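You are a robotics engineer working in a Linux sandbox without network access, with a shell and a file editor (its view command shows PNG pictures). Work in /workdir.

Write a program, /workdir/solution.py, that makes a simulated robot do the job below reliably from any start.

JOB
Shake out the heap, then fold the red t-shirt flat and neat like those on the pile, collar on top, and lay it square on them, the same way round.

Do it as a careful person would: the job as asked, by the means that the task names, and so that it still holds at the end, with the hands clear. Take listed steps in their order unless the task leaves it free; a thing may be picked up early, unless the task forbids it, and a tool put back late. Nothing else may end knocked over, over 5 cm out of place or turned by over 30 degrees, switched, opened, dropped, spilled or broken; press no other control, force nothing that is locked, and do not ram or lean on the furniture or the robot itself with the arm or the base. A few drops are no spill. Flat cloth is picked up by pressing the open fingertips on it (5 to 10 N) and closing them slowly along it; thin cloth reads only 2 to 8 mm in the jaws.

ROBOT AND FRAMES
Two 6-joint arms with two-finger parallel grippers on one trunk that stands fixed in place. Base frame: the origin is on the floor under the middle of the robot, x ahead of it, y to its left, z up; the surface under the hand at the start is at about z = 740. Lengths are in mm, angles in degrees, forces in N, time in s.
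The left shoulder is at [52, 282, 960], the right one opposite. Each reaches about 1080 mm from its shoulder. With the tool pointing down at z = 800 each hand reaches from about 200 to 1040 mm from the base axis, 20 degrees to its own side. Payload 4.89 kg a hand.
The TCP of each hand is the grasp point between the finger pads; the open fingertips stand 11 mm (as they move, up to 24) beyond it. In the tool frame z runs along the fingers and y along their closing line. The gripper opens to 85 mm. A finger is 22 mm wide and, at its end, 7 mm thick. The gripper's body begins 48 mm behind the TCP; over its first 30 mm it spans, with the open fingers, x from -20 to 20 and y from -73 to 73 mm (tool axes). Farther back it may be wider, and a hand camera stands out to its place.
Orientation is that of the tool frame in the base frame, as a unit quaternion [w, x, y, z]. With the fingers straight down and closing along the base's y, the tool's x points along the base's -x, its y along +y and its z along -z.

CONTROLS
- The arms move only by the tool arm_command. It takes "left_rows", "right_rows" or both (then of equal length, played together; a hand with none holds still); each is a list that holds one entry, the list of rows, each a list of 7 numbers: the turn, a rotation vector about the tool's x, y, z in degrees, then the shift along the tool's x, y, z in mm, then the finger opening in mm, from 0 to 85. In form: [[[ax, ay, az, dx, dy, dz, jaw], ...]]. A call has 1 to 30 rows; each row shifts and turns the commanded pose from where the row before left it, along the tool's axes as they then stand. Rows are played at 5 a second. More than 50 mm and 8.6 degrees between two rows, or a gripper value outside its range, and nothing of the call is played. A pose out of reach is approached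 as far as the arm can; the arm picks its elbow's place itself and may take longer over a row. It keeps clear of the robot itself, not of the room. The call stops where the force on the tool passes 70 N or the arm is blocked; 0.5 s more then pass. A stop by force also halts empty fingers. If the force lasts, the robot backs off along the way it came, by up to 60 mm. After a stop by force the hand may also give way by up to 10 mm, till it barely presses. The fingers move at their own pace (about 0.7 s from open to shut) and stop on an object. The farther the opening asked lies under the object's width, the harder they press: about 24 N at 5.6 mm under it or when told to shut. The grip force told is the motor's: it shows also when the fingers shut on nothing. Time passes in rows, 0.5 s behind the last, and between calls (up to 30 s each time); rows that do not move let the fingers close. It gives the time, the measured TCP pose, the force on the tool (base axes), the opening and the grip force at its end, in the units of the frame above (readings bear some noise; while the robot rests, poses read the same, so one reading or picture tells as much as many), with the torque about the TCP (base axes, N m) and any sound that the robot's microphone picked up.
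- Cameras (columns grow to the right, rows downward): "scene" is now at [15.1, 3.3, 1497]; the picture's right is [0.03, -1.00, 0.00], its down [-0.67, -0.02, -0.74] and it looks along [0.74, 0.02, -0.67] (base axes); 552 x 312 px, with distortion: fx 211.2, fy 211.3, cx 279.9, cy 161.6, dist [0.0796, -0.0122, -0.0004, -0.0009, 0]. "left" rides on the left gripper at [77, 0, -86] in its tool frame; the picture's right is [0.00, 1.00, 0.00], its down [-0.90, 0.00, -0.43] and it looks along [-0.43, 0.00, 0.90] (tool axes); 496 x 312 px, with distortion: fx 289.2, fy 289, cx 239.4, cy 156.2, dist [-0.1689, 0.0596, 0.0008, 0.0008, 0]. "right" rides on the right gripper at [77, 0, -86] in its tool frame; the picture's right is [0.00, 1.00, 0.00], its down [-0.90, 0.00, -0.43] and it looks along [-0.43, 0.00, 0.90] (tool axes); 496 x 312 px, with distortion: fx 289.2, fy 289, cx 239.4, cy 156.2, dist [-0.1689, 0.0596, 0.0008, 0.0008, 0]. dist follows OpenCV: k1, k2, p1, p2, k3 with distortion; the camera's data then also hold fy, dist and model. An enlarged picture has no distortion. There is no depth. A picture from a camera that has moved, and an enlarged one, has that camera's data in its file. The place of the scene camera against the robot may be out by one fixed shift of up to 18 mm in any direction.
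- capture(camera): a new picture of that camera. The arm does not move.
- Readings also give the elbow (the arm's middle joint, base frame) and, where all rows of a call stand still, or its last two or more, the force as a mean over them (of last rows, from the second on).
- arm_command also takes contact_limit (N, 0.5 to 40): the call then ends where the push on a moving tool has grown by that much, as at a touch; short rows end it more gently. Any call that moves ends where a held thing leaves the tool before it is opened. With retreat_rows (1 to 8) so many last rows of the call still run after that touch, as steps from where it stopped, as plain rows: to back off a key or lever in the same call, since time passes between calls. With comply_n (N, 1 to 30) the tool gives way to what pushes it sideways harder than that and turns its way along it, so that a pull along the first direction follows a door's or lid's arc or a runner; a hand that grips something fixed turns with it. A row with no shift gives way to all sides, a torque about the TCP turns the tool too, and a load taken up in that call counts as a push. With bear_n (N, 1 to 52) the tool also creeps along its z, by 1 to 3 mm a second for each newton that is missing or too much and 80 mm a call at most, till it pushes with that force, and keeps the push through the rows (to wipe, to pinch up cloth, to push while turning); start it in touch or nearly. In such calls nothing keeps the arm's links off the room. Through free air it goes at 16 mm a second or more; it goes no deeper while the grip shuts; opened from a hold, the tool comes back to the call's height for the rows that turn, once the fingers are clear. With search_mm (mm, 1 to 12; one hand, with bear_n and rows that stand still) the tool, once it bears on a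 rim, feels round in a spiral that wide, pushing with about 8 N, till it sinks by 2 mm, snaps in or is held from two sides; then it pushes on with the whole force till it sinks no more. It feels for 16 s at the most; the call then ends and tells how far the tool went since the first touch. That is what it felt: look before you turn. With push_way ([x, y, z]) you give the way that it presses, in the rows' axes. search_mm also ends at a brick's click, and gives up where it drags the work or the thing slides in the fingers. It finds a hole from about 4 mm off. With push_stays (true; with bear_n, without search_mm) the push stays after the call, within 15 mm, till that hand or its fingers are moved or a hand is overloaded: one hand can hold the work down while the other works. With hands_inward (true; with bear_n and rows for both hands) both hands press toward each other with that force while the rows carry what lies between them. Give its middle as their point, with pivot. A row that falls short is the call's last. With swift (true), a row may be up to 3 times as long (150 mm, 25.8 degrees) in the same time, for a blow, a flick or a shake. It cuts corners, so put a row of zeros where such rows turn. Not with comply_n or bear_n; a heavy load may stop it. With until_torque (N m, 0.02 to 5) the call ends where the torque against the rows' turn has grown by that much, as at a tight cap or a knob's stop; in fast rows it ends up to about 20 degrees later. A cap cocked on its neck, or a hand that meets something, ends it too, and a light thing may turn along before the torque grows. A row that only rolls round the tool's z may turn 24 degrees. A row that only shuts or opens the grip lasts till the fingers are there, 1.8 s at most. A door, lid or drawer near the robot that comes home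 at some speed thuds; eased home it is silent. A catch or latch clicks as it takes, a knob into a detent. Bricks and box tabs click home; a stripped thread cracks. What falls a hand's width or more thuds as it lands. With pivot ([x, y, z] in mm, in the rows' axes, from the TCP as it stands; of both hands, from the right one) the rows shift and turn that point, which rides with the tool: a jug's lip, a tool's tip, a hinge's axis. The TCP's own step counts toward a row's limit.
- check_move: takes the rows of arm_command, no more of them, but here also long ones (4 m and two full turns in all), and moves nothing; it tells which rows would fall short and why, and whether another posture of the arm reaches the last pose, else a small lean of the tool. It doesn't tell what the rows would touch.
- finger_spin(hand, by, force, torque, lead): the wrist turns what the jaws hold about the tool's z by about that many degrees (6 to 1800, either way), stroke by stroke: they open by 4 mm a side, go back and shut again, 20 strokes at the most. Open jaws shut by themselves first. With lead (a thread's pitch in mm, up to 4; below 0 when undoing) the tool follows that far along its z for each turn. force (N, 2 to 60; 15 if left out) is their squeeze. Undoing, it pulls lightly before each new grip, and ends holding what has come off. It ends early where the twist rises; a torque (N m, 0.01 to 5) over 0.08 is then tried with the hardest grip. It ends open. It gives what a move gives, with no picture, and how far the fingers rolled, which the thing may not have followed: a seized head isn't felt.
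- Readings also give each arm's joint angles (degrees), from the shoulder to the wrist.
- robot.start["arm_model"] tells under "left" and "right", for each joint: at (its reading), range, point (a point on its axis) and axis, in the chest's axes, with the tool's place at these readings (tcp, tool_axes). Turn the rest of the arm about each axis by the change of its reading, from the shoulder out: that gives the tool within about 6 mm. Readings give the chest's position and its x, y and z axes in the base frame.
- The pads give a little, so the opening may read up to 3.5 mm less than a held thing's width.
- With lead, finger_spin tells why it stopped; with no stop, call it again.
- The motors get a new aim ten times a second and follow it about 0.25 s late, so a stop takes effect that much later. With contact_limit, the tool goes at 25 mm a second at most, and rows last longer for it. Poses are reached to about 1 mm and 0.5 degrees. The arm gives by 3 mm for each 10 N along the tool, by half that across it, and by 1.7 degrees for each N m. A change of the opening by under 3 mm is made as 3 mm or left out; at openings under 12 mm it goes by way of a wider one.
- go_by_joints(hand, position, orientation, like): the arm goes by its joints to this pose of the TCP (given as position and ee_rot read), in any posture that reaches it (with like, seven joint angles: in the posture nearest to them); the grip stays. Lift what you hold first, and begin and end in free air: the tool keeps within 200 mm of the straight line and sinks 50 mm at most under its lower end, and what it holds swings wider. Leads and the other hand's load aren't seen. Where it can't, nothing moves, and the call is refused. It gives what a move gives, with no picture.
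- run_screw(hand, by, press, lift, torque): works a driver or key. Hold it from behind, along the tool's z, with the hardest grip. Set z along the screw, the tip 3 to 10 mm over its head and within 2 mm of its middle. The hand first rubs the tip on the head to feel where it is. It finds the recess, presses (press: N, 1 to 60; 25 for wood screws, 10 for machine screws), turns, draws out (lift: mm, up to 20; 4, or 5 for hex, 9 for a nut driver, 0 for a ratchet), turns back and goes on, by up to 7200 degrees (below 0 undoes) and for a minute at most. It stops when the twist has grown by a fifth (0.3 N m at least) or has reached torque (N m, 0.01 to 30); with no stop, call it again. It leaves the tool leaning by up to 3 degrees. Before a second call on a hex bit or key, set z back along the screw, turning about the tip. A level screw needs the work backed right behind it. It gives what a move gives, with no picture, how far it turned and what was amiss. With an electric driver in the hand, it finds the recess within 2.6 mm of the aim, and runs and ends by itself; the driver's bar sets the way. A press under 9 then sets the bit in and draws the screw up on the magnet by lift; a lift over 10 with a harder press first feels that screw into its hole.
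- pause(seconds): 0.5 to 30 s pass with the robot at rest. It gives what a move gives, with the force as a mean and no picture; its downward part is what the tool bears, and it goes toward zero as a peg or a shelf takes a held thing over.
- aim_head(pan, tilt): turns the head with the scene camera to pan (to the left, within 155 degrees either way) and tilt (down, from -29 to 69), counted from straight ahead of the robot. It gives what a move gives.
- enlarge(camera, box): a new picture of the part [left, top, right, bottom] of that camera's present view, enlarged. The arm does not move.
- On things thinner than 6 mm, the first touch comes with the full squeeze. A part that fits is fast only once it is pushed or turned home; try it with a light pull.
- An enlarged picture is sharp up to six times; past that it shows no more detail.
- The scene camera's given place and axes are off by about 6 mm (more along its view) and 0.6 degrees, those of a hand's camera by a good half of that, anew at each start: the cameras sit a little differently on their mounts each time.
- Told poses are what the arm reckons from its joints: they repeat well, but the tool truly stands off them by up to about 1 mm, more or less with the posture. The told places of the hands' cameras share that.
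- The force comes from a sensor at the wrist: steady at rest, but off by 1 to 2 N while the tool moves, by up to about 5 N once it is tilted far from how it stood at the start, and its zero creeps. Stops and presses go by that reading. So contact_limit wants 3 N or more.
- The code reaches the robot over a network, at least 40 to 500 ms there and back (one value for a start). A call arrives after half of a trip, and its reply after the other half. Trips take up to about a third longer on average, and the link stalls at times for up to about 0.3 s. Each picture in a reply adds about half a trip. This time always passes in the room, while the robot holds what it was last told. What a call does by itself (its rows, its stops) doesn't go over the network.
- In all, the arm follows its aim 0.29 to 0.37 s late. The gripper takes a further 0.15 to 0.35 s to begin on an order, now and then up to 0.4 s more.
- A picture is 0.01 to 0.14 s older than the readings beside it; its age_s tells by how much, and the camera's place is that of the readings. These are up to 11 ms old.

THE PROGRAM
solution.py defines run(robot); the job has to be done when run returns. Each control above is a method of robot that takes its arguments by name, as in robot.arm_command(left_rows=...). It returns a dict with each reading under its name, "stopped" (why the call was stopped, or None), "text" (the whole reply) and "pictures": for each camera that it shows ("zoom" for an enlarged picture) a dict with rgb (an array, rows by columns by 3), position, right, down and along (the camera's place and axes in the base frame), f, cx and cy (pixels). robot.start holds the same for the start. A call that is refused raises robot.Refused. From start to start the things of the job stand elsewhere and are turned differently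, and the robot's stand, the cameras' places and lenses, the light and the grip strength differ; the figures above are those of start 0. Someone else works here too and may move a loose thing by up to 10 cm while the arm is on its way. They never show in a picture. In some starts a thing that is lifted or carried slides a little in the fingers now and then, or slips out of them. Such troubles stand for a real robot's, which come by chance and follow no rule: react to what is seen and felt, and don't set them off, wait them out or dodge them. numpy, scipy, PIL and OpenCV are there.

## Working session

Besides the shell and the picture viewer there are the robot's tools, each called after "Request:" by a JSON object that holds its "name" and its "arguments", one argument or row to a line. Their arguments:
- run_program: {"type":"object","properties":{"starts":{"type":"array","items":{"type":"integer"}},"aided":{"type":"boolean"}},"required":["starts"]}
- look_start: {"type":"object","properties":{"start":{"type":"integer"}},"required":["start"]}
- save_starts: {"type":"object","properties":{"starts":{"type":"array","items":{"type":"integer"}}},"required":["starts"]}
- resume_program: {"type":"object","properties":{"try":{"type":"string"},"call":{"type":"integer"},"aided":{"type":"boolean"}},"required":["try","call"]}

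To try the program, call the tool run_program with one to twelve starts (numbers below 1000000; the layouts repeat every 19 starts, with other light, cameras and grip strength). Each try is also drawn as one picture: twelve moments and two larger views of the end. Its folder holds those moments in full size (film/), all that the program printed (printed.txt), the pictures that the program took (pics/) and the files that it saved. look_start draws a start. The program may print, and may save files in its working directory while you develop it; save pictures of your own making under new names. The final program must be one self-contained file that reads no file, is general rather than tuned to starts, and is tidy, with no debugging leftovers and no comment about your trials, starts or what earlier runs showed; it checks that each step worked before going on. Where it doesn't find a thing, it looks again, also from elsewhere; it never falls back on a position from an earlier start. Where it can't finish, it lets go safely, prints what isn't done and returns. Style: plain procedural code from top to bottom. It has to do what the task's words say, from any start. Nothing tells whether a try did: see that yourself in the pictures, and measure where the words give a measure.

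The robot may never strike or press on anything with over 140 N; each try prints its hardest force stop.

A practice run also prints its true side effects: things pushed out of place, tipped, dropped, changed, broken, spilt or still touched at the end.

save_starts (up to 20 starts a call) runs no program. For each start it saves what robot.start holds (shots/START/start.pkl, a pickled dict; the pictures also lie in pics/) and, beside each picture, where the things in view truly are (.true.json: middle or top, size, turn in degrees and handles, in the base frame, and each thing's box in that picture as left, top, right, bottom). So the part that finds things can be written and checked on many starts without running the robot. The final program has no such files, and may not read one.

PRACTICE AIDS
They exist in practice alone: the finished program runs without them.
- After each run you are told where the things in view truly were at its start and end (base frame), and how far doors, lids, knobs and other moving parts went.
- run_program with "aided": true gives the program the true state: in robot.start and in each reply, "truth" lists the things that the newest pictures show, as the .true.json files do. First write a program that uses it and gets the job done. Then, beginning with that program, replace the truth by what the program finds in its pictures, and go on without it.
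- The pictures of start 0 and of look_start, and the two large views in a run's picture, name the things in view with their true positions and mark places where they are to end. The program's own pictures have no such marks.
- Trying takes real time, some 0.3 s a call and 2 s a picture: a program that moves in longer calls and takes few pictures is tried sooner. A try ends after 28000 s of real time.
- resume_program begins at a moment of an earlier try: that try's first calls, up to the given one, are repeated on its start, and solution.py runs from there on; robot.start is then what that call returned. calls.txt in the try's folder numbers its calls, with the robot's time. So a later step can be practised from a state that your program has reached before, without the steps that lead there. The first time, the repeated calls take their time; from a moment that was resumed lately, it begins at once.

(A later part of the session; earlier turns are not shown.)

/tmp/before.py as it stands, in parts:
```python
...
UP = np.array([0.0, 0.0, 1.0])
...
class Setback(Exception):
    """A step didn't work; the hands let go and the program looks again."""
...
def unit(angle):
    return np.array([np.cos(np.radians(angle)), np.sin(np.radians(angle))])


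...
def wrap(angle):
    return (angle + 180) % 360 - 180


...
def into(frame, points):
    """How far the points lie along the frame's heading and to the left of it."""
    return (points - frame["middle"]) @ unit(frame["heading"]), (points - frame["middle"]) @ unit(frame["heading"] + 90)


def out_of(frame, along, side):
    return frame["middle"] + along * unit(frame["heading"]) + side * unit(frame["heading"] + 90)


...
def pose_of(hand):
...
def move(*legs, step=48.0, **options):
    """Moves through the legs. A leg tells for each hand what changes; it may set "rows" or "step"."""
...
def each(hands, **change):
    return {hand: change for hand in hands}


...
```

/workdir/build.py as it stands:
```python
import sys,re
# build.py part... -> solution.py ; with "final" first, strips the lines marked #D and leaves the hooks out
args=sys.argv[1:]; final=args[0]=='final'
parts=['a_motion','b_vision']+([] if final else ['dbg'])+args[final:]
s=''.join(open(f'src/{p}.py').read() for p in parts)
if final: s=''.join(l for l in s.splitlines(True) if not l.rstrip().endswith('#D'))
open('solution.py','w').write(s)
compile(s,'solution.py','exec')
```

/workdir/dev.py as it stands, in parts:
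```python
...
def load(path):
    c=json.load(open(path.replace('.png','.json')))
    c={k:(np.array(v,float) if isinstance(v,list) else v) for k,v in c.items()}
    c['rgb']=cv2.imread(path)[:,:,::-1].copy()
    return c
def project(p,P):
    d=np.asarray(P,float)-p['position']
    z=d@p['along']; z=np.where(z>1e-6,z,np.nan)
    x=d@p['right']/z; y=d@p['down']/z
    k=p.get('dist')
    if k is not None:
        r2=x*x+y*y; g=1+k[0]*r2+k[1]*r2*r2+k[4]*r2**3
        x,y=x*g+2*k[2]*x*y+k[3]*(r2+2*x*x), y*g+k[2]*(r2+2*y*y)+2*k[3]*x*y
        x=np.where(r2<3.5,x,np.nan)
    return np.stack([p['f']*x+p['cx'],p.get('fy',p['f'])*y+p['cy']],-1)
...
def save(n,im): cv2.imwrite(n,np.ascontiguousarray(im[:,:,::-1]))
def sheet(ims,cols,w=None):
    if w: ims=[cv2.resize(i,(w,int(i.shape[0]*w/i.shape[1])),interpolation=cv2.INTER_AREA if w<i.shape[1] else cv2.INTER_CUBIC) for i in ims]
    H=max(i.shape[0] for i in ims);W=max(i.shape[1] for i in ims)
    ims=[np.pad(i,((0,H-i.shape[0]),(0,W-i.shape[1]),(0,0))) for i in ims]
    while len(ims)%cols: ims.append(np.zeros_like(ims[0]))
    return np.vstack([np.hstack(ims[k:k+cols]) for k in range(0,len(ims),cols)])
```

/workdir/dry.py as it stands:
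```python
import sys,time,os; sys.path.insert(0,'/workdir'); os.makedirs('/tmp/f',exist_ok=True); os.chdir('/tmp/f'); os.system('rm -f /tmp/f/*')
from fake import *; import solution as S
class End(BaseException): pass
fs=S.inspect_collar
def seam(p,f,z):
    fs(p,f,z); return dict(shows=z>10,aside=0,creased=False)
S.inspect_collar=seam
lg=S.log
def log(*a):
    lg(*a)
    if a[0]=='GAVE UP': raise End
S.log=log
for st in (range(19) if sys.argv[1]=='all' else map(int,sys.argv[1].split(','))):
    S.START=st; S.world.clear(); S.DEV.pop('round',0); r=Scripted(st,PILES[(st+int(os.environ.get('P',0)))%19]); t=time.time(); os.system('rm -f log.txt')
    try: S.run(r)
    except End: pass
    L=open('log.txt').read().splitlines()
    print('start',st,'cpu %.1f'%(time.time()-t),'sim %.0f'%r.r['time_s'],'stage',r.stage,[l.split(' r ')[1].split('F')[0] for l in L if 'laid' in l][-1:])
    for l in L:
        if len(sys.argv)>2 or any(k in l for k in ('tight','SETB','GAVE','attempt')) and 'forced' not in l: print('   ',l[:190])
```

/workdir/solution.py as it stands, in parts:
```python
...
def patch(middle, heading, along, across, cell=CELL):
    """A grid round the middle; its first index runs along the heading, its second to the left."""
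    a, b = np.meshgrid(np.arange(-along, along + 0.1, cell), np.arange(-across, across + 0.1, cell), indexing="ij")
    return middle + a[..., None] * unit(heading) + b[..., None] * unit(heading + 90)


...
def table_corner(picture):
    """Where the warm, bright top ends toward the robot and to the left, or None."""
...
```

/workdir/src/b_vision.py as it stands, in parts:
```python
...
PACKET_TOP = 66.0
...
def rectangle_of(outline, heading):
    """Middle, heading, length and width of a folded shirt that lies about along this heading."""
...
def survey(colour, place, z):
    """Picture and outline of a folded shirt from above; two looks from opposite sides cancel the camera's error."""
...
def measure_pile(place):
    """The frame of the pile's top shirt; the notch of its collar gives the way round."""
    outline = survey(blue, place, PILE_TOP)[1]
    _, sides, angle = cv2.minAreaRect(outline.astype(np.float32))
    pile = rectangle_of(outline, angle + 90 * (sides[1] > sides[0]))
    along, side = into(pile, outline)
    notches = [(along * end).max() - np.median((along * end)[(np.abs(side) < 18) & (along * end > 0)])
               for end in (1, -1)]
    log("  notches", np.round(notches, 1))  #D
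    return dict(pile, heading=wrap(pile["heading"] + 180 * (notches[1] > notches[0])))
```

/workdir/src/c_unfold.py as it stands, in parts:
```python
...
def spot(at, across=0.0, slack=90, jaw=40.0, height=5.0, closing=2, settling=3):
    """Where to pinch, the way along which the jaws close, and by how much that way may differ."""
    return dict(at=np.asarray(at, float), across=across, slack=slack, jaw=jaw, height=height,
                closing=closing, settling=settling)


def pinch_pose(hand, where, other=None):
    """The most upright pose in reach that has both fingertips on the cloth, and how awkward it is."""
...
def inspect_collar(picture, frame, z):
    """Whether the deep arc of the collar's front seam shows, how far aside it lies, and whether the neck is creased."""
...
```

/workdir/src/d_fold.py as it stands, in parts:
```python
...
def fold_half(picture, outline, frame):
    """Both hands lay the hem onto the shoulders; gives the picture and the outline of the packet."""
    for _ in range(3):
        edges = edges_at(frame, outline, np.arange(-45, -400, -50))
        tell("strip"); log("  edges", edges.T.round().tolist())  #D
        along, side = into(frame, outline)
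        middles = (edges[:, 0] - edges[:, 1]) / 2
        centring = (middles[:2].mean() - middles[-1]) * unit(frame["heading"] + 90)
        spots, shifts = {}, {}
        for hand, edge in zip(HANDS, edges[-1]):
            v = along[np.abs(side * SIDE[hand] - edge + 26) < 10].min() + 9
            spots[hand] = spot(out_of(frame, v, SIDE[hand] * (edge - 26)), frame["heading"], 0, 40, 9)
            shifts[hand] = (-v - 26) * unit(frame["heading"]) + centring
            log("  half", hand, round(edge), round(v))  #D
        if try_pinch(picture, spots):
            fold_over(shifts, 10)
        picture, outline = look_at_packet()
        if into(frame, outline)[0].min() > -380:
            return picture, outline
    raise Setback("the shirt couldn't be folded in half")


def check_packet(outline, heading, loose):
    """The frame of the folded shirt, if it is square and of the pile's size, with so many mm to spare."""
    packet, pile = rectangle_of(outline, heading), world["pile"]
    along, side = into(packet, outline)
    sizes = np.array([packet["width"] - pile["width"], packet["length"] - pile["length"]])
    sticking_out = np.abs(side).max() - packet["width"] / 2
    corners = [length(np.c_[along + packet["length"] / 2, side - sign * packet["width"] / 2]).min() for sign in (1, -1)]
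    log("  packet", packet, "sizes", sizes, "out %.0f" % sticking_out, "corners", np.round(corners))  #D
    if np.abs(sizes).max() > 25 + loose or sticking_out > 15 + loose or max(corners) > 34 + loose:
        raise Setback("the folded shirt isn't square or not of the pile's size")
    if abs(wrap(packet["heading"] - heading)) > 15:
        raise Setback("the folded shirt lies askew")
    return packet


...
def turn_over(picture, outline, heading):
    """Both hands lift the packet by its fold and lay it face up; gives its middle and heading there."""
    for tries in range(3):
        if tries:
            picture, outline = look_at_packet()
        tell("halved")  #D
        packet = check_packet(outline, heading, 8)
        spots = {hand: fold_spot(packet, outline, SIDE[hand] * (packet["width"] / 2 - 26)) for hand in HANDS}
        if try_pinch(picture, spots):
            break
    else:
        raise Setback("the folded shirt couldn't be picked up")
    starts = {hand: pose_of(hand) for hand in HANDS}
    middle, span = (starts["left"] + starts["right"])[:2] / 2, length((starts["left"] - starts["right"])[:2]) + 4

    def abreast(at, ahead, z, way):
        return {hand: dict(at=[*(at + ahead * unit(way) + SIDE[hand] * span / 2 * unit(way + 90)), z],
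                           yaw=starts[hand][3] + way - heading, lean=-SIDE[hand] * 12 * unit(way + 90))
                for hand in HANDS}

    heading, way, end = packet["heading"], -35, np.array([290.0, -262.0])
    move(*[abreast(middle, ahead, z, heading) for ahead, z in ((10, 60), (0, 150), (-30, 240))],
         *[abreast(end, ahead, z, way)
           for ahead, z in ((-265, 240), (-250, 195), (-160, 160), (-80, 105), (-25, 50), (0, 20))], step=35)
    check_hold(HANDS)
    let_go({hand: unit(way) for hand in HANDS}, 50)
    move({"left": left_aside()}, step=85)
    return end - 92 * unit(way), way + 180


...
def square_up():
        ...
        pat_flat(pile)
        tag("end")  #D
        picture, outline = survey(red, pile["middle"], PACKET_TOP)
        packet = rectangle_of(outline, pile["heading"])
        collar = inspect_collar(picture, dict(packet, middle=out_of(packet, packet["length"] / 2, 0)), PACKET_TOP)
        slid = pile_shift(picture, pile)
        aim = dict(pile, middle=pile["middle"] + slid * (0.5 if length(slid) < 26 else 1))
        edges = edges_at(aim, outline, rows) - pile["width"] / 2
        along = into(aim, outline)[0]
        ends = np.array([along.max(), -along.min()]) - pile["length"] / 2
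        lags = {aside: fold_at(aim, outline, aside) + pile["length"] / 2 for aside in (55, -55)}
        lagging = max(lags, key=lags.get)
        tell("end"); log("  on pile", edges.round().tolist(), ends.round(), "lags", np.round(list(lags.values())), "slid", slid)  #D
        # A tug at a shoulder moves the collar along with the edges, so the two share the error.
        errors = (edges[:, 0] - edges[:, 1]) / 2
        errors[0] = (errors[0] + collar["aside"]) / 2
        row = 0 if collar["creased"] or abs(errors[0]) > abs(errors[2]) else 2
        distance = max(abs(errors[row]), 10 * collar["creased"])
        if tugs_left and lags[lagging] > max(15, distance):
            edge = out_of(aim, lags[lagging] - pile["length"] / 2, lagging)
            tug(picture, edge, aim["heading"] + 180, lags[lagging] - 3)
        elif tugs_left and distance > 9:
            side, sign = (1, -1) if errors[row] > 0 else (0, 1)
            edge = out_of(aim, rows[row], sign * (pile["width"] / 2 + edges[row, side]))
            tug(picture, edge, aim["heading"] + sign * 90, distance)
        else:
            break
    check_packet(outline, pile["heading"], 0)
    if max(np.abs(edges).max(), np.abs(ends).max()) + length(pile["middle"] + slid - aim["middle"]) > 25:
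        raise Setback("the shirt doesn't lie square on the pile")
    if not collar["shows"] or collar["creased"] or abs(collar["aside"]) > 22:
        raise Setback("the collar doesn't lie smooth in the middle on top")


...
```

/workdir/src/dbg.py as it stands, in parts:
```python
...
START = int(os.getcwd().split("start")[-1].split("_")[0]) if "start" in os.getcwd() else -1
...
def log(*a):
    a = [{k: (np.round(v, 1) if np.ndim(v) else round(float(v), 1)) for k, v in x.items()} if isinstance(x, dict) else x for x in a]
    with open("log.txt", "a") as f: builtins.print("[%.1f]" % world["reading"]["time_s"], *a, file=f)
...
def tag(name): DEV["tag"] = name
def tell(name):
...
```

View /workdir/v/a.png

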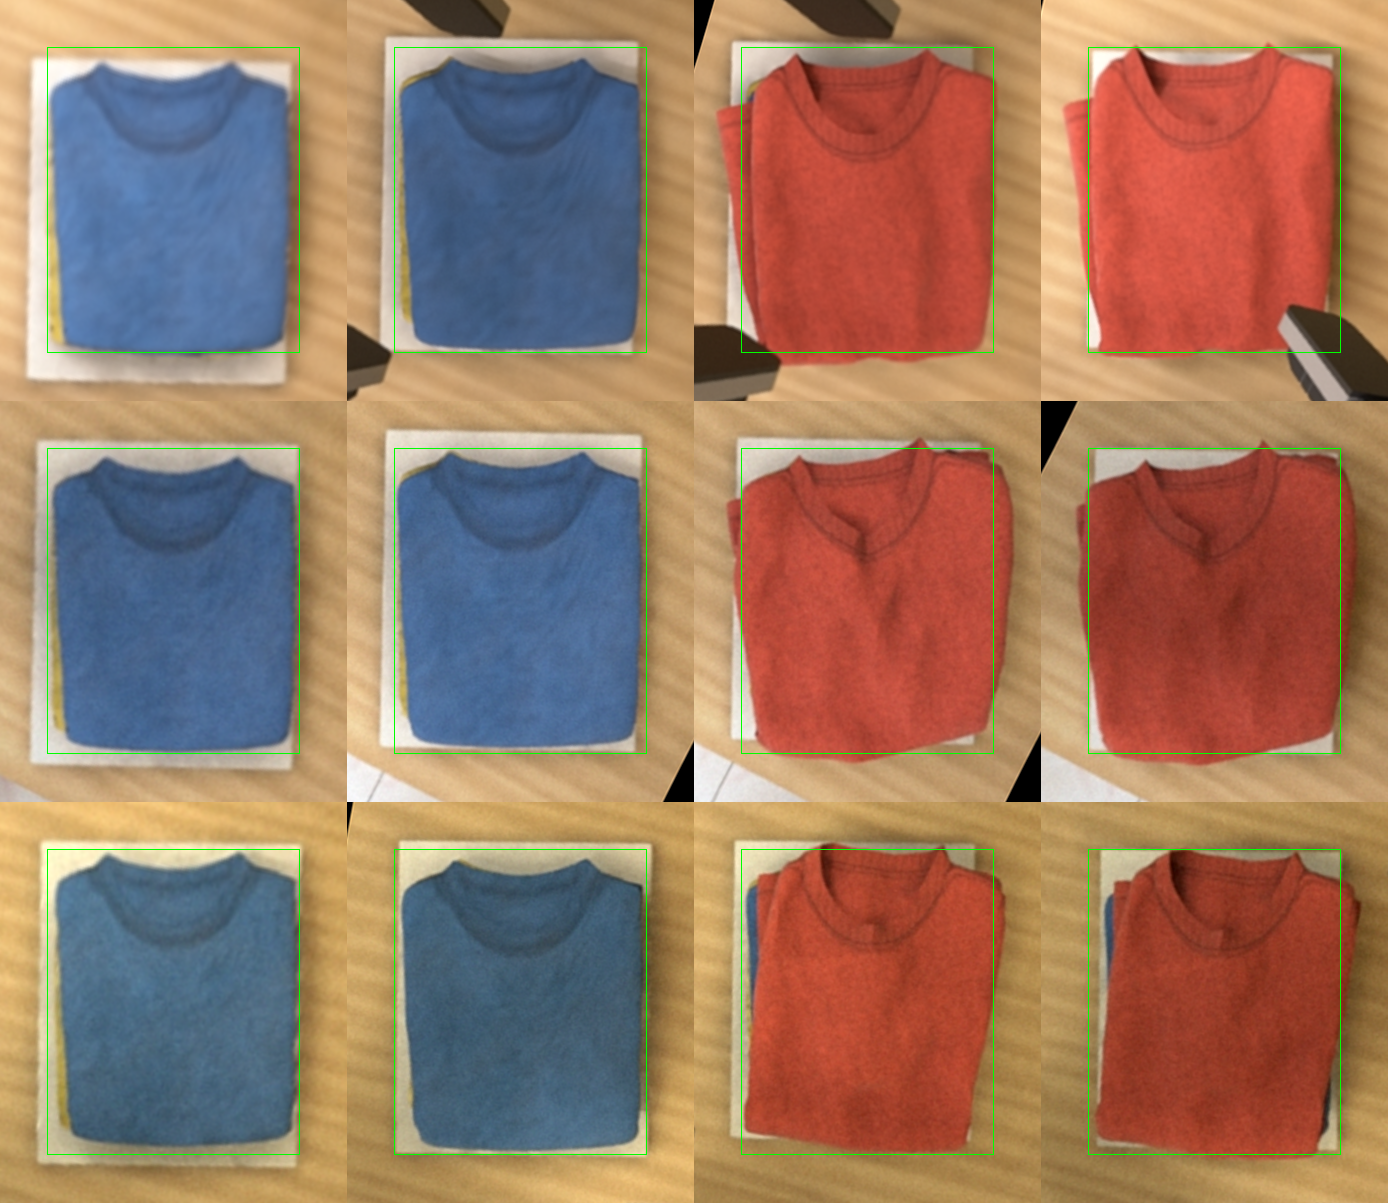

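```bash
cd /workdir; cat > fseq.py <<'E'
import sys,glob,os
from dev import *
import solution as S
ims=[]
for st in sys.argv[2].split(','):
    fs=sorted(glob.glob(f'runs/{sys.argv[1]}_start{st}/pics/*_right.png'),key=lambda f:int(os.path.basename(f).split('_')[0]))
    ps=[load(f) for f in fs]
    c=[S.table_corner(dict(p,position=p['position']-[0,0,740])) for p in ps[:3] if p['position'][2]>1290 and p['position'][0]<400][0]
    for p in ps: p['position']=p['position']-c
    hi=[i for i,p in enumerate(ps) if p['position'][2]>540 and abs(p['position'][1]+235)<40 and i>3]
    for i in hi[-6:]:
        p=ps[i]; g=S.patch(np.array([270.,-232]),11,250,170,1.6)[::-1,::-1]
        im=cv2.remap(p['rgb'],*np.moveaxis(S.project(p,g,12).astype(np.float32),-1,0),cv2.INTER_CUBIC); cv2.putText(im,str(st),(3,14),0,0.5,(0,0,0),2); ims.append(im)
    low=[i for i,p in enumerate(ps) if i>hi[-1] and 340<p['position'][2]<375 and p['position'][1]>-420]
    for i in low[:2][-1:]:
        p=ps[i]; g=S.patch(np.array([215.,-209]),145,250,170,1.6)[::-1,::-1]
        ims.append(cv2.remap(p['rgb'],*np.moveaxis(S.project(p,g,20).astype(np.float32),-1,0),cv2.INTER_CUBIC))
    while len(ims)%7: ims.append(ims[-1]*0)
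save('v/a.png',sheet(ims,7))
E
python fseq.py 033 190,191,192,199
```

```text
(no output)
```

View /workdir/v/a.png

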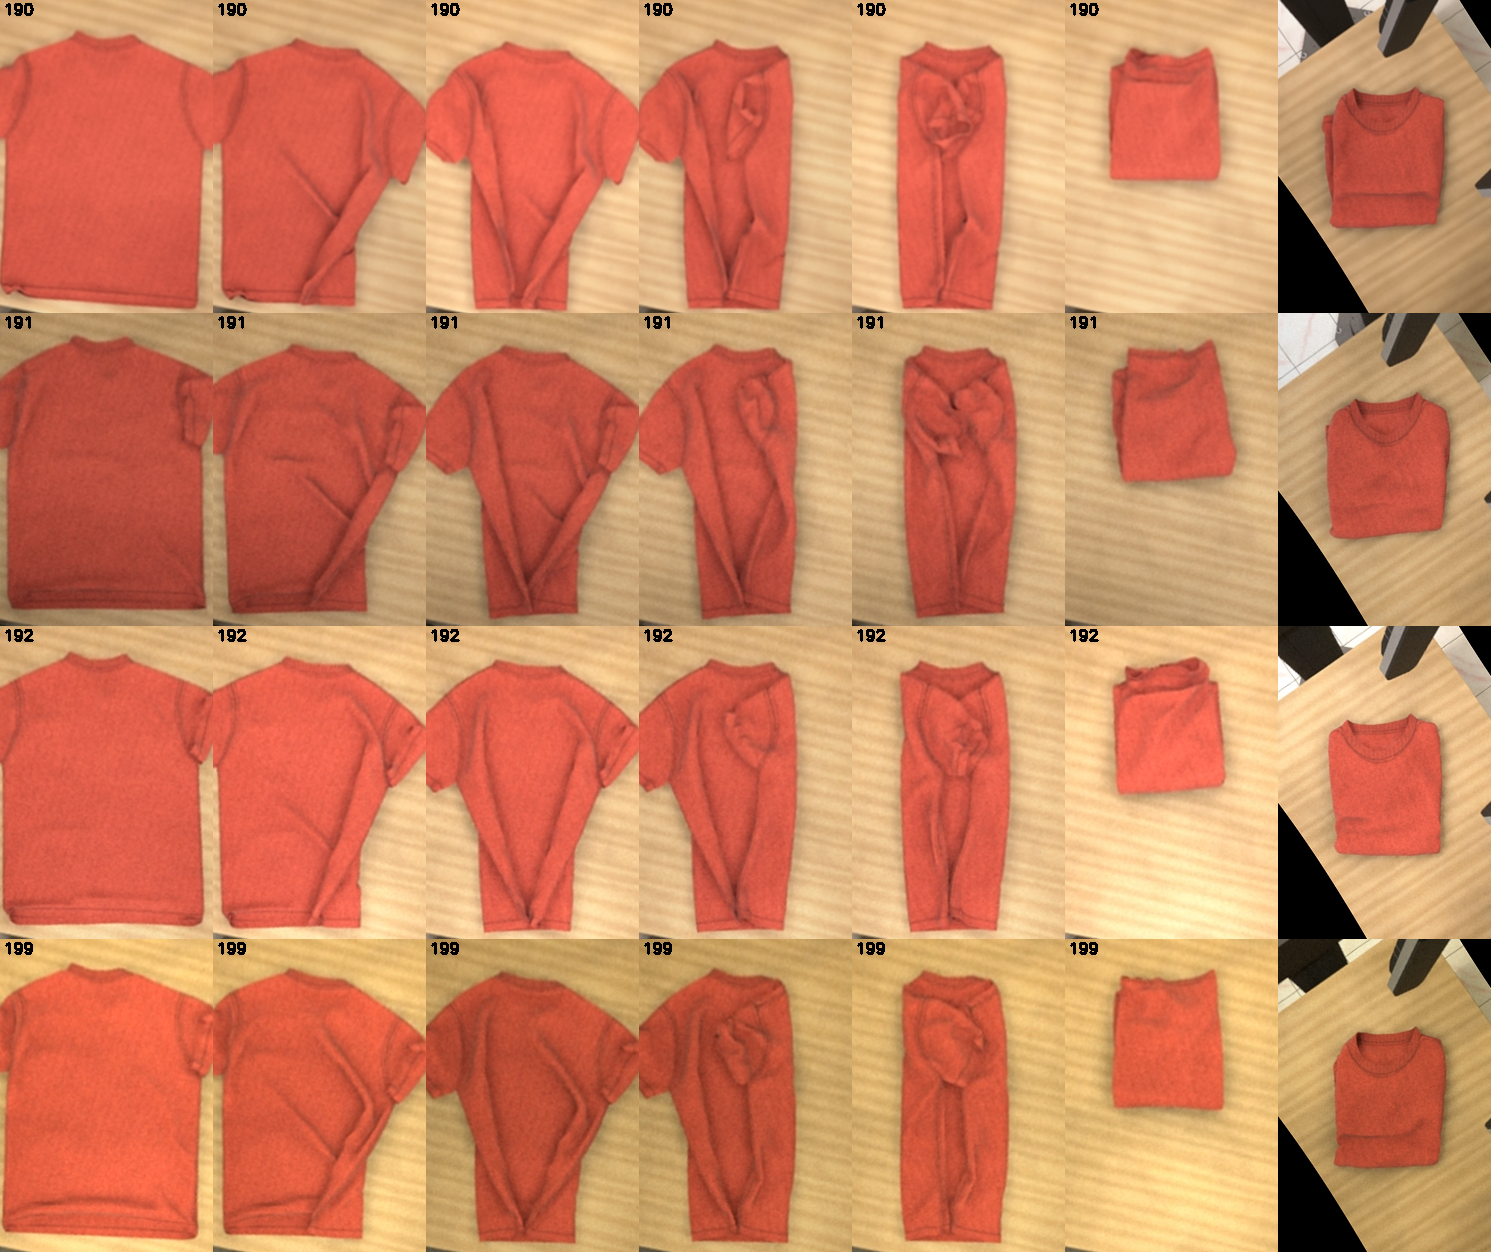

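```bash
cd /workdir; python - <<'E'
def sub(f,pairs):
    s=open(f).read()
    for a,b in pairs:
        assert s.count(a)==1,(f,a,s.count(a))
        s=s.replace(a,b)
    open(f,'w').write(s)
sub('src/b_vision.py',[('''    return dict(pile, heading=wrap(pile["heading"] + 180 * (notches[1] > notches[0])))''',
'''    return dict(pile, heading=wrap(pile["heading"] + 180 * (notches[1] > notches[0])), widest=np.ptp(side))''')])
sub('src/d_fold.py',[
('(-v - 26) * unit(frame["heading"]) + centring','(-v - 19) * unit(frame["heading"]) + centring'),
('''if np.abs(sizes).max() > 25 + loose or sticking_out > 15 + loose or max(corners) > 34 + loose:''',
 '''if np.abs(sizes).max() > 22 + loose or sticking_out > 12 + loose or max(corners) > 34 + loose:'''),
('''        along = into(aim, outline)[0]
        ends =''','''        along, side = into(aim, outline)
        ends ='''),
('''            side, sign = (1, -1) if errors[row] > 0 else (0, 1)
            edge = out_of(aim, rows[row], sign * (pile["width"] / 2 + edges[row, side]))''',
'''            column, sign = (1, -1) if errors[row] > 0 else (0, 1)
            edge = out_of(aim, rows[row], sign * (pile["width"] / 2 + edges[row, column]))'''),
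('''    check_packet(outline, pile["heading"], 0)
''','''    log("  widest", round(np.ptp(side) - pile["widest"]), round(pile["widest"]))  #D
    extras(pile)  #D
    check_packet(outline, pile["heading"], 0)
    if np.ptp(side) > pile["widest"] + 21:
        raise Setback("a layer of the shirt sticks out")
'''),
])
s=open('src/d_fold.py').read().replace('check_packet(outline, heading, 8)','check_packet(outline, heading, 10)'); open('src/d_fold.py','w').write(s)
open('src/dbg.py','a').write('''
def extras(pile):
    def look(name):
        tag(name); picture, outline = survey(red, pile["middle"], PACKET_TOP); packet = rectangle_of(outline, pile["heading"])
        inspect_collar(picture, dict(packet, middle=out_of(packet, packet["length"] / 2, 0)), PACKET_TOP)
        along, side = into(pile, outline); tell(name)
        log("  extra", name, "extents", np.round([along.max(), along.min(), side.max(), side.min()]))
    def pats(places, jaw, force, way=90):
        for a, b in places:
            pose = pinch_pose("right", spot(out_of(pile, a, b), pile["heading"] + way, slack=0, jaw=jaw, height=72))[0]
            move({"right": dict(at=pose[:3] + 35 * UP, yaw=pose[3], lean=pose[4:6], jaw=jaw)}, {"right": dict(at=pose[:3])}, step=60)
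            move(dict(each(["right"]), rows=6), bear_n=force)
            log("   pat", a, b, round(pose_of("right")[2] - pose[2] + 72))
            move({"right": dict(at=pose[:3] + 35 * UP)})
    try:
        series = [("mid", [(a, 0) for a in (-90, -60, -30, 0, 30, 60)], 22, 7), ("edge", [(a, b) for b in (62, -62) for a in (-85, -35, 15, 60)], 22, 7)]
        for name, places, jaw, force in series[::1 if START % 2 else -1]:
            pats(places, jaw, force); look(name)
    except Setback as e: log("extras", e)
''')
E
python build.py c_unfold d_fold; python dry.py all 2>&1 | tail -32 | cut -c1-120; grep -c . /tmp/f/log.txt; tail -5 /tmp/f/log.txt
```

```text
start 0 cpu 6.3 sim 299 stage 11 ['[ 263 -689   70  -69   37   14] ']
start 1 cpu 7.2 sim 299 stage 11 ['[ 113 -722   70  -61   35   19] ']
start 2 cpu 7.1 sim 298 stage 11 ['[ 183 -660   70  -82   20    3] ']
start 3 cpu 7.3 sim 300 stage 11 ['[ 239 -664   70  -93   40   -2] ']
start 4 cpu 4.4 sim 298 stage 11 ['[  96 -632   70 -107   23   -7] ']
start 5 cpu 5.3 sim 302 stage 11 ['[ 184 -684   70  -84   40    4] ']
start 6 cpu 6.1 sim 301 stage 11 ['[ 214 -642   70  -71   38   13] ']
    [150.6]   tight left 6 [ 429. -129.   49.  -79.   27.  -16.    0.]
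start 7 cpu 6.8 sim 302 stage 11 ['[ 209 -687   70  -68   37   15] ']
start 8 cpu 5.6 sim 299 stage 11 ['[ 157 -587   70 -113   22   -9] ']
start 9 cpu 7.0 sim 300 stage 11 ['[ 150 -705   70  -75    8    2] ']
start 10 cpu 5.2 sim 302 stage 11 ['[ 141 -667   70  -90   40    0] ']
    [301.7] GAVE UP the folded shirt isn't square or not of the pile's size 
start 11 cpu 5.6 sim 302 stage 11 ['[ 182 -714   70  -94   40   -3] ']
start 12 cpu 6.2 sim 302 stage 11 ['[ 193 -573   70 -120   21  -12] ']
start 13 cpu 5.5 sim 303 stage 11 ['[ 213 -703   70 -103   31   -7] ']
    [191.0]   tight right 5 [ 539. -658.  132.   37.   11.   -8.    0.]
start 14 cpu 5.3 sim 299 stage 11 ['[ 151 -636   70  -92   32   -1] ']
start 15 cpu 5.2 sim 300 stage 11 ['[ 188 -617   70 -103   27   -6] ']
start 16 cpu 5.1 sim 300 stage 11 ['[ 245 -684   70 -101   39   -8] ']
start 17 cpu 5.3 sim 299 stage 11 ['[ 161 -745   70  -69   37   14] ']
start 18 cpu 6.0 sim 302 stage 11 ['[ 236 -623   70  -98   40   -6] ']
110
[301.8]   seam 0.002 depth 42 aside -36 crease 0.0
[301.8] mid call 3750 real 113 l [ 128  120  230 -125    0    0] F[0. 0. 0.] gap 85.0 r [ 322 -575  281   90   18  -25] F[0. 0. 0.] gap 85.0
[301.8]   extra mid extents [ 108. -108.   84.  -84.]
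[301.8]   packet {'middle': array([ 321.5, -635.8]), 'length': 216.0, 'heading': -8.1, 'width': 149.2} sizes [-20.9  -1.8] out 9 corners [1. 2.]
[301.8] DONE
```

Request:
{"name": "run_program", "arguments": {
  "starts": [209,210,213,215,217,221,222,223,224,225,226,227],
  "aided": true
}}

```text
start 209: the program ran to its end; ended at 434 s after 224 calls; force stops 0; side effects: none; picture: runs/034_start209/film.png
truly, at the start (base frame, mm): red t-shirt middle [818.0, 15.0, 772.0], its own corners (two of the hem, then the upper outer ends) [[806.0, 93.0, 741.0], [821.0, 22.0, 741.0], [725.0, -44.0, 741.0], [885.0, 75.0, 741.0]], the middle of its top edge [804.0, -71.0, 745.0], 20% lying open; door middle [814.0, 599.0, 999.0], turned to 0.0 degrees (shut 0.0, open 100.0); light switch rocker middle [884.0, -50.0, 1193.0], turned to 7.0 degrees (shut -7.0, open 7.0)
truly, at the end (base frame, mm): red t-shirt middle [632.0, -516.0, 801.0], its own corners (two of the hem, then the upper outer ends) [[726.0, -478.0, 800.0], [734.0, -505.0, 800.0], [627.0, -476.0, 806.0], [643.0, -530.0, 801.0]], the middle of its top edge [741.0, -474.0, 795.0], 27% lying open; folded blue t-shirt middle [647.0, -517.0, 779.0], turned -70.0 degrees; folded yellow t-shirt middle [656.0, -508.0, 758.0], turned -72.0 degrees; white laundry board middle [650.0, -513.0, 744.0], turned -72.0 degrees
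truly, parts that move: door turns from 0 (shut) to 100 (open) degrees: 0 at the start, 0 to 0 on the way, 0 at the end; light switch rocker turns from -7 (shut) to 7 (open) degrees: 7 at the start, 7 to 7 on the way, 7 at the end

start 210: the program ran to its end; ended at 391 s after 198 calls; force stops 0; side effects: none; picture: runs/034_start210/film.png
truly, at the start (base frame, mm): red t-shirt middle [793.0, -241.0, 772.0], its own corners (two of the hem, then the upper outer ends) [[798.0, -162.0, 741.0], [797.0, -235.0, 741.0], [689.0, -278.0, 741.0], [876.0, -195.0, 741.0]], the middle of its top edge [761.0, -321.0, 745.0], 20% lying open; folded blue t-shirt middle [536.0, -792.0, 779.0], turned -62.0 degrees; folded yellow t-shirt middle [543.0, -788.0, 758.0], turned -65.0 degrees; white laundry board middle [539.0, -786.0, 744.0], turned -64.0 degrees; door middle [864.0, 350.0, 999.0], turned to 0.0 degrees (shut 0.0, open 100.0); light switch rocker middle [934.0, -300.0, 1193.0], turned to 7.0 degrees (shut -7.0, open 7.0)
truly, at the end (base frame, mm): red t-shirt middle [525.0, -798.0, 800.0], its own corners (two of the hem, then the upper outer ends) [[605.0, -733.0, 798.0], [656.0, -789.0, 797.0], [522.0, -751.0, 799.0], [570.0, -813.0, 806.0]], the middle of its top edge [623.0, -751.0, 795.0], 27% lying open; folded blue t-shirt middle [536.0, -792.0, 779.0], turned -62.0 degrees; folded yellow t-shirt middle [543.0, -788.0, 758.0], turned -65.0 degrees; white laundry board middle [539.0, -786.0, 744.0], turned -64.0 degrees
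truly, parts that move: door turns from 0 (shut) to 100 (open) degrees: 0 at the start, 0 to 0 on the way, 0 at the end; light switch rocker turns from -7 (shut) to 7 (open) degrees: 7 at the start, 7 to 7 on the way, 7 at the end

start 213: the program ran to its end; ended at 452 s after 211 calls; force stops 0; side effects: none; picture: runs/034_start213/film.png
truly, at the start (base frame, mm): red t-shirt middle [827.0, -165.0, 773.0], its own corners (two of the hem, then the upper outer ends) [[828.0, -86.0, 741.0], [833.0, -159.0, 741.0], [728.0, -210.0, 741.0], [894.0, -118.0, 747.0]], the middle of its top edge [801.0, -249.0, 745.0], 19% lying open; door middle [814.0, 449.0, 999.0], turned to 0.0 degrees (shut 0.0, open 100.0); folded blue t-shirt middle [473.0, -663.0, 779.0], turned -105.0 degrees; folded yellow t-shirt middle [483.0, -663.0, 758.0], turned -108.0 degrees; white laundry board middle [479.0, -660.0, 744.0], turned -106.0 degrees; light switch rocker middle [884.0, -200.0, 1193.0], turned to 7.0 degrees (shut -7.0, open 7.0)
truly, at the end (base frame, mm): red t-shirt middle [457.0, -651.0, 801.0], its own corners (two of the hem, then the upper outer ends) [[545.0, -634.0, 799.0], [547.0, -691.0, 797.0], [494.0, -656.0, 806.0], [469.0, -686.0, 806.0]], the middle of its top edge [577.0, -673.0, 791.0], 28% lying open; folded blue t-shirt middle [473.0, -663.0, 779.0], turned -105.0 degrees; folded yellow t-shirt middle [483.0, -663.0, 758.0], turned -108.0 degrees; white laundry board middle [479.0, -660.0, 744.0], turned -106.0 degrees
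truly, parts that move: door turns from 0 (shut) to 100 (open) degrees: 0 at the start, 0 to 0 on the way, 0 at the end; light switch rocker turns from -7 (shut) to 7 (open) degrees: 7 at the start, 7 to 7 on the way, 7 at the end

start 215: the program ran to its end; ended at 463 s after 197 calls; force stops 0; side effects: none; picture: runs/034_start215/film.png
truly, at the start (base frame, mm): red t-shirt middle [783.0, -314.0, 772.0], its own corners (two of the hem, then the upper outer ends) [[755.0, -239.0, 741.0], [784.0, -306.0, 741.0], [703.0, -390.0, 741.0], [840.0, -239.0, 741.0]], the middle of its top edge [786.0, -401.0, 745.0], 20% lying open; door middle [814.0, 300.0, 999.0], turned to 0.0 degrees (shut 0.0, open 100.0); light switch rocker middle [884.0, -350.0, 1193.0], turned to 7.0 degrees (shut -7.0, open 7.0); folded blue t-shirt middle [598.0, -769.0, 779.0], turned -73.0 degrees; folded yellow t-shirt middle [607.0, -758.0, 758.0], turned -75.0 degrees; white laundry board middle [601.0, -763.0, 744.0], turned -74.0 degrees
truly, at the end (base frame, mm): red t-shirt middle [593.0, -764.0, 801.0], its own corners (two of the hem, then the upper outer ends) [[673.0, -704.0, 796.0], [720.0, -802.0, 804.0], [607.0, -732.0, 802.0], [610.0, -785.0, 802.0]], the middle of its top edge [701.0, -737.0, 791.0], 28% lying open; folded blue t-shirt middle [597.0, -769.0, 779.0], turned -73.0 degrees; folded yellow t-shirt middle [607.0, -758.0, 758.0], turned -75.0 degrees; white laundry board middle [601.0, -763.0, 744.0], turned -74.0 degrees
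truly, parts that move: door turns from 0 (shut) to 100 (open) degrees: 0 at the start, 0 to 0 on the way, 0 at the end; light switch rocker turns from -7 (shut) to 7 (open) degrees: 7 at the start, 7 to 7 on the way, 7 at the end

start 217: the program ran to its end; ended at 381 s after 198 calls; force stops 0; side effects: none; picture: runs/034_start217/film.png
truly, at the start (base frame, mm): red t-shirt middle [785.0, -129.0, 772.0], its own corners (two of the hem, then the upper outer ends) [[803.0, -52.0, 741.0], [790.0, -124.0, 741.0], [676.0, -149.0, 741.0], [874.0, -98.0, 741.0]], the middle of its top edge [740.0, -203.0, 745.0], 20% lying open; folded blue t-shirt middle [536.0, -579.0, 779.0], turned -114.0 degrees; folded yellow t-shirt middle [546.0, -574.0, 758.0], turned -117.0 degrees; white laundry board middle [543.0, -577.0, 744.0], turned -115.0 degrees; light switch rocker middle [884.0, -150.0, 1193.0], turned to 7.0 degrees (shut -7.0, open 7.0)
truly, at the end (base frame, mm): red t-shirt middle [530.0, -575.0, 800.0], its own corners (two of the hem, then the upper outer ends) [[641.0, -580.0, 800.0], [621.0, -652.0, 798.0], [570.0, -553.0, 798.0], [508.0, -624.0, 803.0]], the middle of its top edge [638.0, -605.0, 804.0], 28% lying open; folded blue t-shirt middle [536.0, -579.0, 779.0], turned -114.0 degrees; folded yellow t-shirt middle [545.0, -574.0, 758.0], turned -117.0 degrees; white laundry board middle [543.0, -577.0, 744.0], turned -115.0 degrees
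truly, parts that move: light switch rocker turns from -7 (shut) to 7 (open) degrees: 7 at the start, 7 to 7 on the way, 7 at the end

start 221: the program ran to its end; ended at 417 s after 198 calls; force stops 0; side effects: none; picture: runs/034_start221/film.png
truly, at the start (base frame, mm): red t-shirt middle [700.0, -41.0, 772.0], its own corners (two of the hem, then the upper outer ends) [[723.0, 35.0, 741.0], [705.0, -36.0, 741.0], [590.0, -53.0, 741.0], [791.0, -16.0, 741.0]], the middle of its top edge [649.0, -112.0, 745.0], 21% lying open; folded blue t-shirt middle [520.0, -525.0, 779.0], turned -121.0 degrees; folded yellow t-shirt middle [528.0, -522.0, 758.0], turned -123.0 degrees; white laundry board middle [527.0, -523.0, 744.0], turned -122.0 degrees; light switch rocker middle [834.0, -100.0, 1193.0], turned to 7.0 degrees (shut -7.0, open 7.0); door middle [764.0, 550.0, 999.0], turned to 0.0 degrees (shut 0.0, open 100.0)
truly, at the end (base frame, mm): red t-shirt middle [509.0, -511.0, 801.0], its own corners (two of the hem, then the upper outer ends) [[601.0, -543.0, 799.0], [581.0, -587.0, 798.0], [545.0, -486.0, 803.0], [526.0, -563.0, 803.0]], the middle of its top edge [614.0, -558.0, 791.0], 27% lying open; folded blue t-shirt middle [520.0, -525.0, 779.0], turned -121.0 degrees; folded yellow t-shirt middle [528.0, -522.0, 758.0], turned -123.0 degrees; white laundry board middle [527.0, -523.0, 744.0], turned -122.0 degrees
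truly, parts that move: light switch rocker turns from -7 (shut) to 7 (open) degrees: 7 at the start, 7 to 7 on the way, 7 at the end; door turns from 0 (shut) to 100 (open) degrees: 0 at the start, 0 to 0 on the way, 0 at the end

start 222: the program ran to its end; ended at 340 s after 185 calls; force stops 0; side effects: none; picture: runs/034_start222/film.png
truly, at the start (base frame, mm): red t-shirt middle [765.0, -21.0, 772.0], its own corners (two of the hem, then the upper outer ends) [[784.0, 56.0, 741.0], [771.0, -16.0, 741.0], [657.0, -41.0, 741.0], [846.0, 10.0, 746.0]], the middle of its top edge [721.0, -96.0, 745.0], 20% lying open; light switch rocker middle [834.0, -100.0, 1193.0], turned to 7.0 degrees (shut -7.0, open 7.0)
truly, at the end (base frame, mm): red t-shirt middle [539.0, -629.0, 802.0], its own corners (two of the hem, then the upper outer ends) [[620.0, -643.0, 799.0], [622.0, -685.0, 802.0], [583.0, -606.0, 805.0], [578.0, -669.0, 805.0]], the middle of its top edge [650.0, -685.0, 794.0], 27% lying open; folded blue t-shirt middle [553.0, -633.0, 779.0], turned -104.0 degrees; folded yellow t-shirt middle [563.0, -633.0, 758.0], turned -107.0 degrees; white laundry board middle [559.0, -630.0, 744.0], turned -105.0 degrees
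truly, parts that move: light switch rocker turns from -7 (shut) to 7 (open) degrees: 7 at the start, 7 to 7 on the way, 7 at the end

start 223: the program ran to its end; ended at 449 s after 250 calls; force stops 0; side effects: none; picture: runs/034_start223/film.png
truly, at the start (base frame, mm): red t-shirt middle [821.0, -106.0, 772.0], its own corners (two of the hem, then the upper outer ends) [[828.0, -27.0, 741.0], [827.0, -100.0, 741.0], [719.0, -143.0, 741.0], [885.0, -63.0, 744.0]], the middle of its top edge [789.0, -187.0, 745.0], 20% lying open; light switch rocker middle [884.0, -150.0, 1193.0], turned to 7.0 degrees (shut -7.0, open 7.0); door middle [814.0, 499.0, 999.0], turned to 0.0 degrees (shut 0.0, open 100.0)
truly, at the end (base frame, mm): red t-shirt middle [528.0, -592.0, 801.0], its own corners (two of the hem, then the upper outer ends) [[645.0, -542.0, 804.0], [649.0, -635.0, 796.0], [550.0, -592.0, 794.0], [523.0, -650.0, 803.0]], the middle of its top edge [639.0, -594.0, 800.0], 27% lying open; folded blue t-shirt middle [536.0, -601.0, 779.0], turned -92.0 degrees; folded yellow t-shirt middle [546.0, -600.0, 758.0], turned -95.0 degrees; white laundry board middle [541.0, -597.0, 744.0], turned -94.0 degrees
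truly, parts that move: light switch rocker turns from -7 (shut) to 7 (open) degrees: 7 at the start, 7 to 7 on the way, 7 at the end; door turns from 0 (shut) to 100 (open) degrees: 0 at the start, 0 to 0 on the way, 0 at the end

start 224: the program ran to its end; ended at 374 s after 185 calls; force stops 0; side effects: none; picture: runs/034_start224/film.png
truly, at the start (base frame, mm): red t-shirt middle [769.0, 8.0, 772.0], its own corners (two of the hem, then the upper outer ends) [[788.0, 85.0, 741.0], [774.0, 14.0, 741.0], [660.0, -9.0, 741.0], [859.0, 38.0, 741.0]], the middle of its top edge [722.0, -65.0, 745.0], 20% lying open; light switch rocker middle [884.0, -50.0, 1193.0], turned to 7.0 degrees (shut -7.0, open 7.0); door middle [814.0, 599.0, 999.0], turned to 0.0 degrees (shut 0.0, open 100.0)
truly, at the end (base frame, mm): red t-shirt middle [562.0, -483.0, 802.0], its own corners (two of the hem, then the upper outer ends) [[654.0, -480.0, 799.0], [658.0, -512.0, 799.0], [579.0, -462.0, 799.0], [586.0, -483.0, 807.0]], the middle of its top edge [677.0, -502.0, 792.0], 27% lying open; folded blue t-shirt middle [574.0, -496.0, 779.0], turned -104.0 degrees; folded yellow t-shirt middle [584.0, -496.0, 758.0], turned -107.0 degrees; white laundry board middle [580.0, -493.0, 744.0], turned -106.0 degrees
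truly, parts that move: light switch rocker turns from -7 (shut) to 7 (open) degrees: 7 at the start, 7 to 7 on the way, 7 at the end; door turns from 0 (shut) to 100 (open) degrees: 0 at the start, 0 to 0 on the way, 0 at the end

start 225: the program ran to its end; ended at 477 s after 224 calls; force stops 0; side effects: none; picture: runs/034_start225/film.png
truly, at the start (base frame, mm): red t-shirt middle [835.0, 140.0, 773.0], its own corners (two of the hem, then the upper outer ends) [[802.0, 211.0, 741.0], [839.0, 148.0, 741.0], [769.0, 55.0, 741.0], [882.0, 221.0, 741.0]], the middle of its top edge [851.0, 53.0, 745.0], 20% lying open; door middle [814.0, 699.0, 999.0], turned to 0.0 degrees (shut 0.0, open 100.0); light switch rocker middle [884.0, 50.0, 1193.0], turned to 7.0 degrees (shut -7.0, open 7.0)
truly, at the end (base frame, mm): red t-shirt middle [614.0, -464.0, 801.0], its own corners (two of the hem, then the upper outer ends) [[715.0, -446.0, 797.0], [694.0, -537.0, 798.0], [646.0, -451.0, 802.0], [635.0, -518.0, 808.0]], the middle of its top edge [731.0, -477.0, 795.0], 28% lying open; folded blue t-shirt middle [634.0, -465.0, 779.0], turned -103.0 degrees; folded yellow t-shirt middle [644.0, -466.0, 758.0], turned -105.0 degrees; white laundry board middle [640.0, -462.0, 744.0], turned -104.0 degrees
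truly, parts that move: door turns from 0 (shut) to 100 (open) degrees: 0 at the start, 0 to 0 on the way, 0 at the end; light switch rocker turns from -7 (shut) to 7 (open) degrees: 7 at the start, 7 to 7 on the way, 7 at the end

start 226: the program ran to its end; ended at 393 s after 197 calls; force stops 0; side effects: none; picture: runs/034_start226/film.png
truly, at the start (base frame, mm): red t-shirt middle [762.0, -68.0, 772.0], its own corners (two of the hem, then the upper outer ends) [[791.0, 6.0, 741.0], [768.0, -64.0, 741.0], [652.0, -73.0, 741.0], [855.0, -50.0, 741.0]], the middle of its top edge [707.0, -135.0, 745.0], 21% lying open; light switch rocker middle [884.0, -150.0, 1193.0], turned to 7.0 degrees (shut -7.0, open 7.0)
truly, at the end (base frame, mm): red t-shirt middle [536.0, -672.0, 800.0], its own corners (two of the hem, then the upper outer ends) [[623.0, -608.0, 804.0], [666.0, -669.0, 797.0], [540.0, -636.0, 798.0], [567.0, -687.0, 805.0]], the middle of its top edge [637.0, -634.0, 796.0], 27% lying open; folded blue t-shirt middle [543.0, -672.0, 779.0], turned -70.0 degrees; folded yellow t-shirt middle [551.0, -663.0, 758.0], turned -73.0 degrees; white laundry board middle [546.0, -666.0, 744.0], turned -71.0 degrees
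truly, parts that move: light switch rocker turns from -7 (shut) to 7 (open) degrees: 7 at the start, 7 to 7 on the way, 7 at the end

start 227: the program ran to its end; ended at 500 s after 237 calls; force stops 0; side effects: none; picture: runs/034_start227/film.png
truly, at the start (base frame, mm): red t-shirt middle [829.0, -15.0, 773.0], its own corners (two of the hem, then the upper outer ends) [[823.0, 64.0, 742.0], [835.0, -8.0, 741.0], [734.0, -69.0, 741.0], [882.0, 39.0, 747.0]], the middle of its top edge [811.0, -101.0, 745.0], 19% lying open; door middle [814.0, 599.0, 999.0], turned to 0.0 degrees (shut 0.0, open 100.0); folded blue t-shirt middle [621.0, -494.0, 779.0], turned -99.0 degrees; folded yellow t-shirt middle [631.0, -497.0, 758.0], turned -101.0 degrees; white laundry board middle [627.0, -490.0, 744.0], turned -100.0 degrees
truly, at the end (base frame, mm): red t-shirt middle [616.0, -490.0, 801.0], its own corners (two of the hem, then the upper outer ends) [[742.0, -456.0, 796.0], [700.0, -538.0, 806.0], [629.0, -481.0, 799.0], [637.0, -436.0, 804.0]], the middle of its top edge [724.0, -517.0, 791.0], 28% lying open; folded blue t-shirt middle [621.0, -493.0, 779.0], turned -99.0 degrees; folded yellow t-shirt middle [631.0, -497.0, 758.0], turned -101.0 degrees; white laundry board middle [627.0, -490.0, 744.0], turned -100.0 degrees
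truly, parts that move: door turns from 0 (shut) to 100 (open) degrees: 0 at the start, 0 to 0 on the way, 0 at the end; light switch rocker turns from -7 (shut) to 7 (open) degrees: 7 at the start, 7 to 7 on the way, 7 at the end
```

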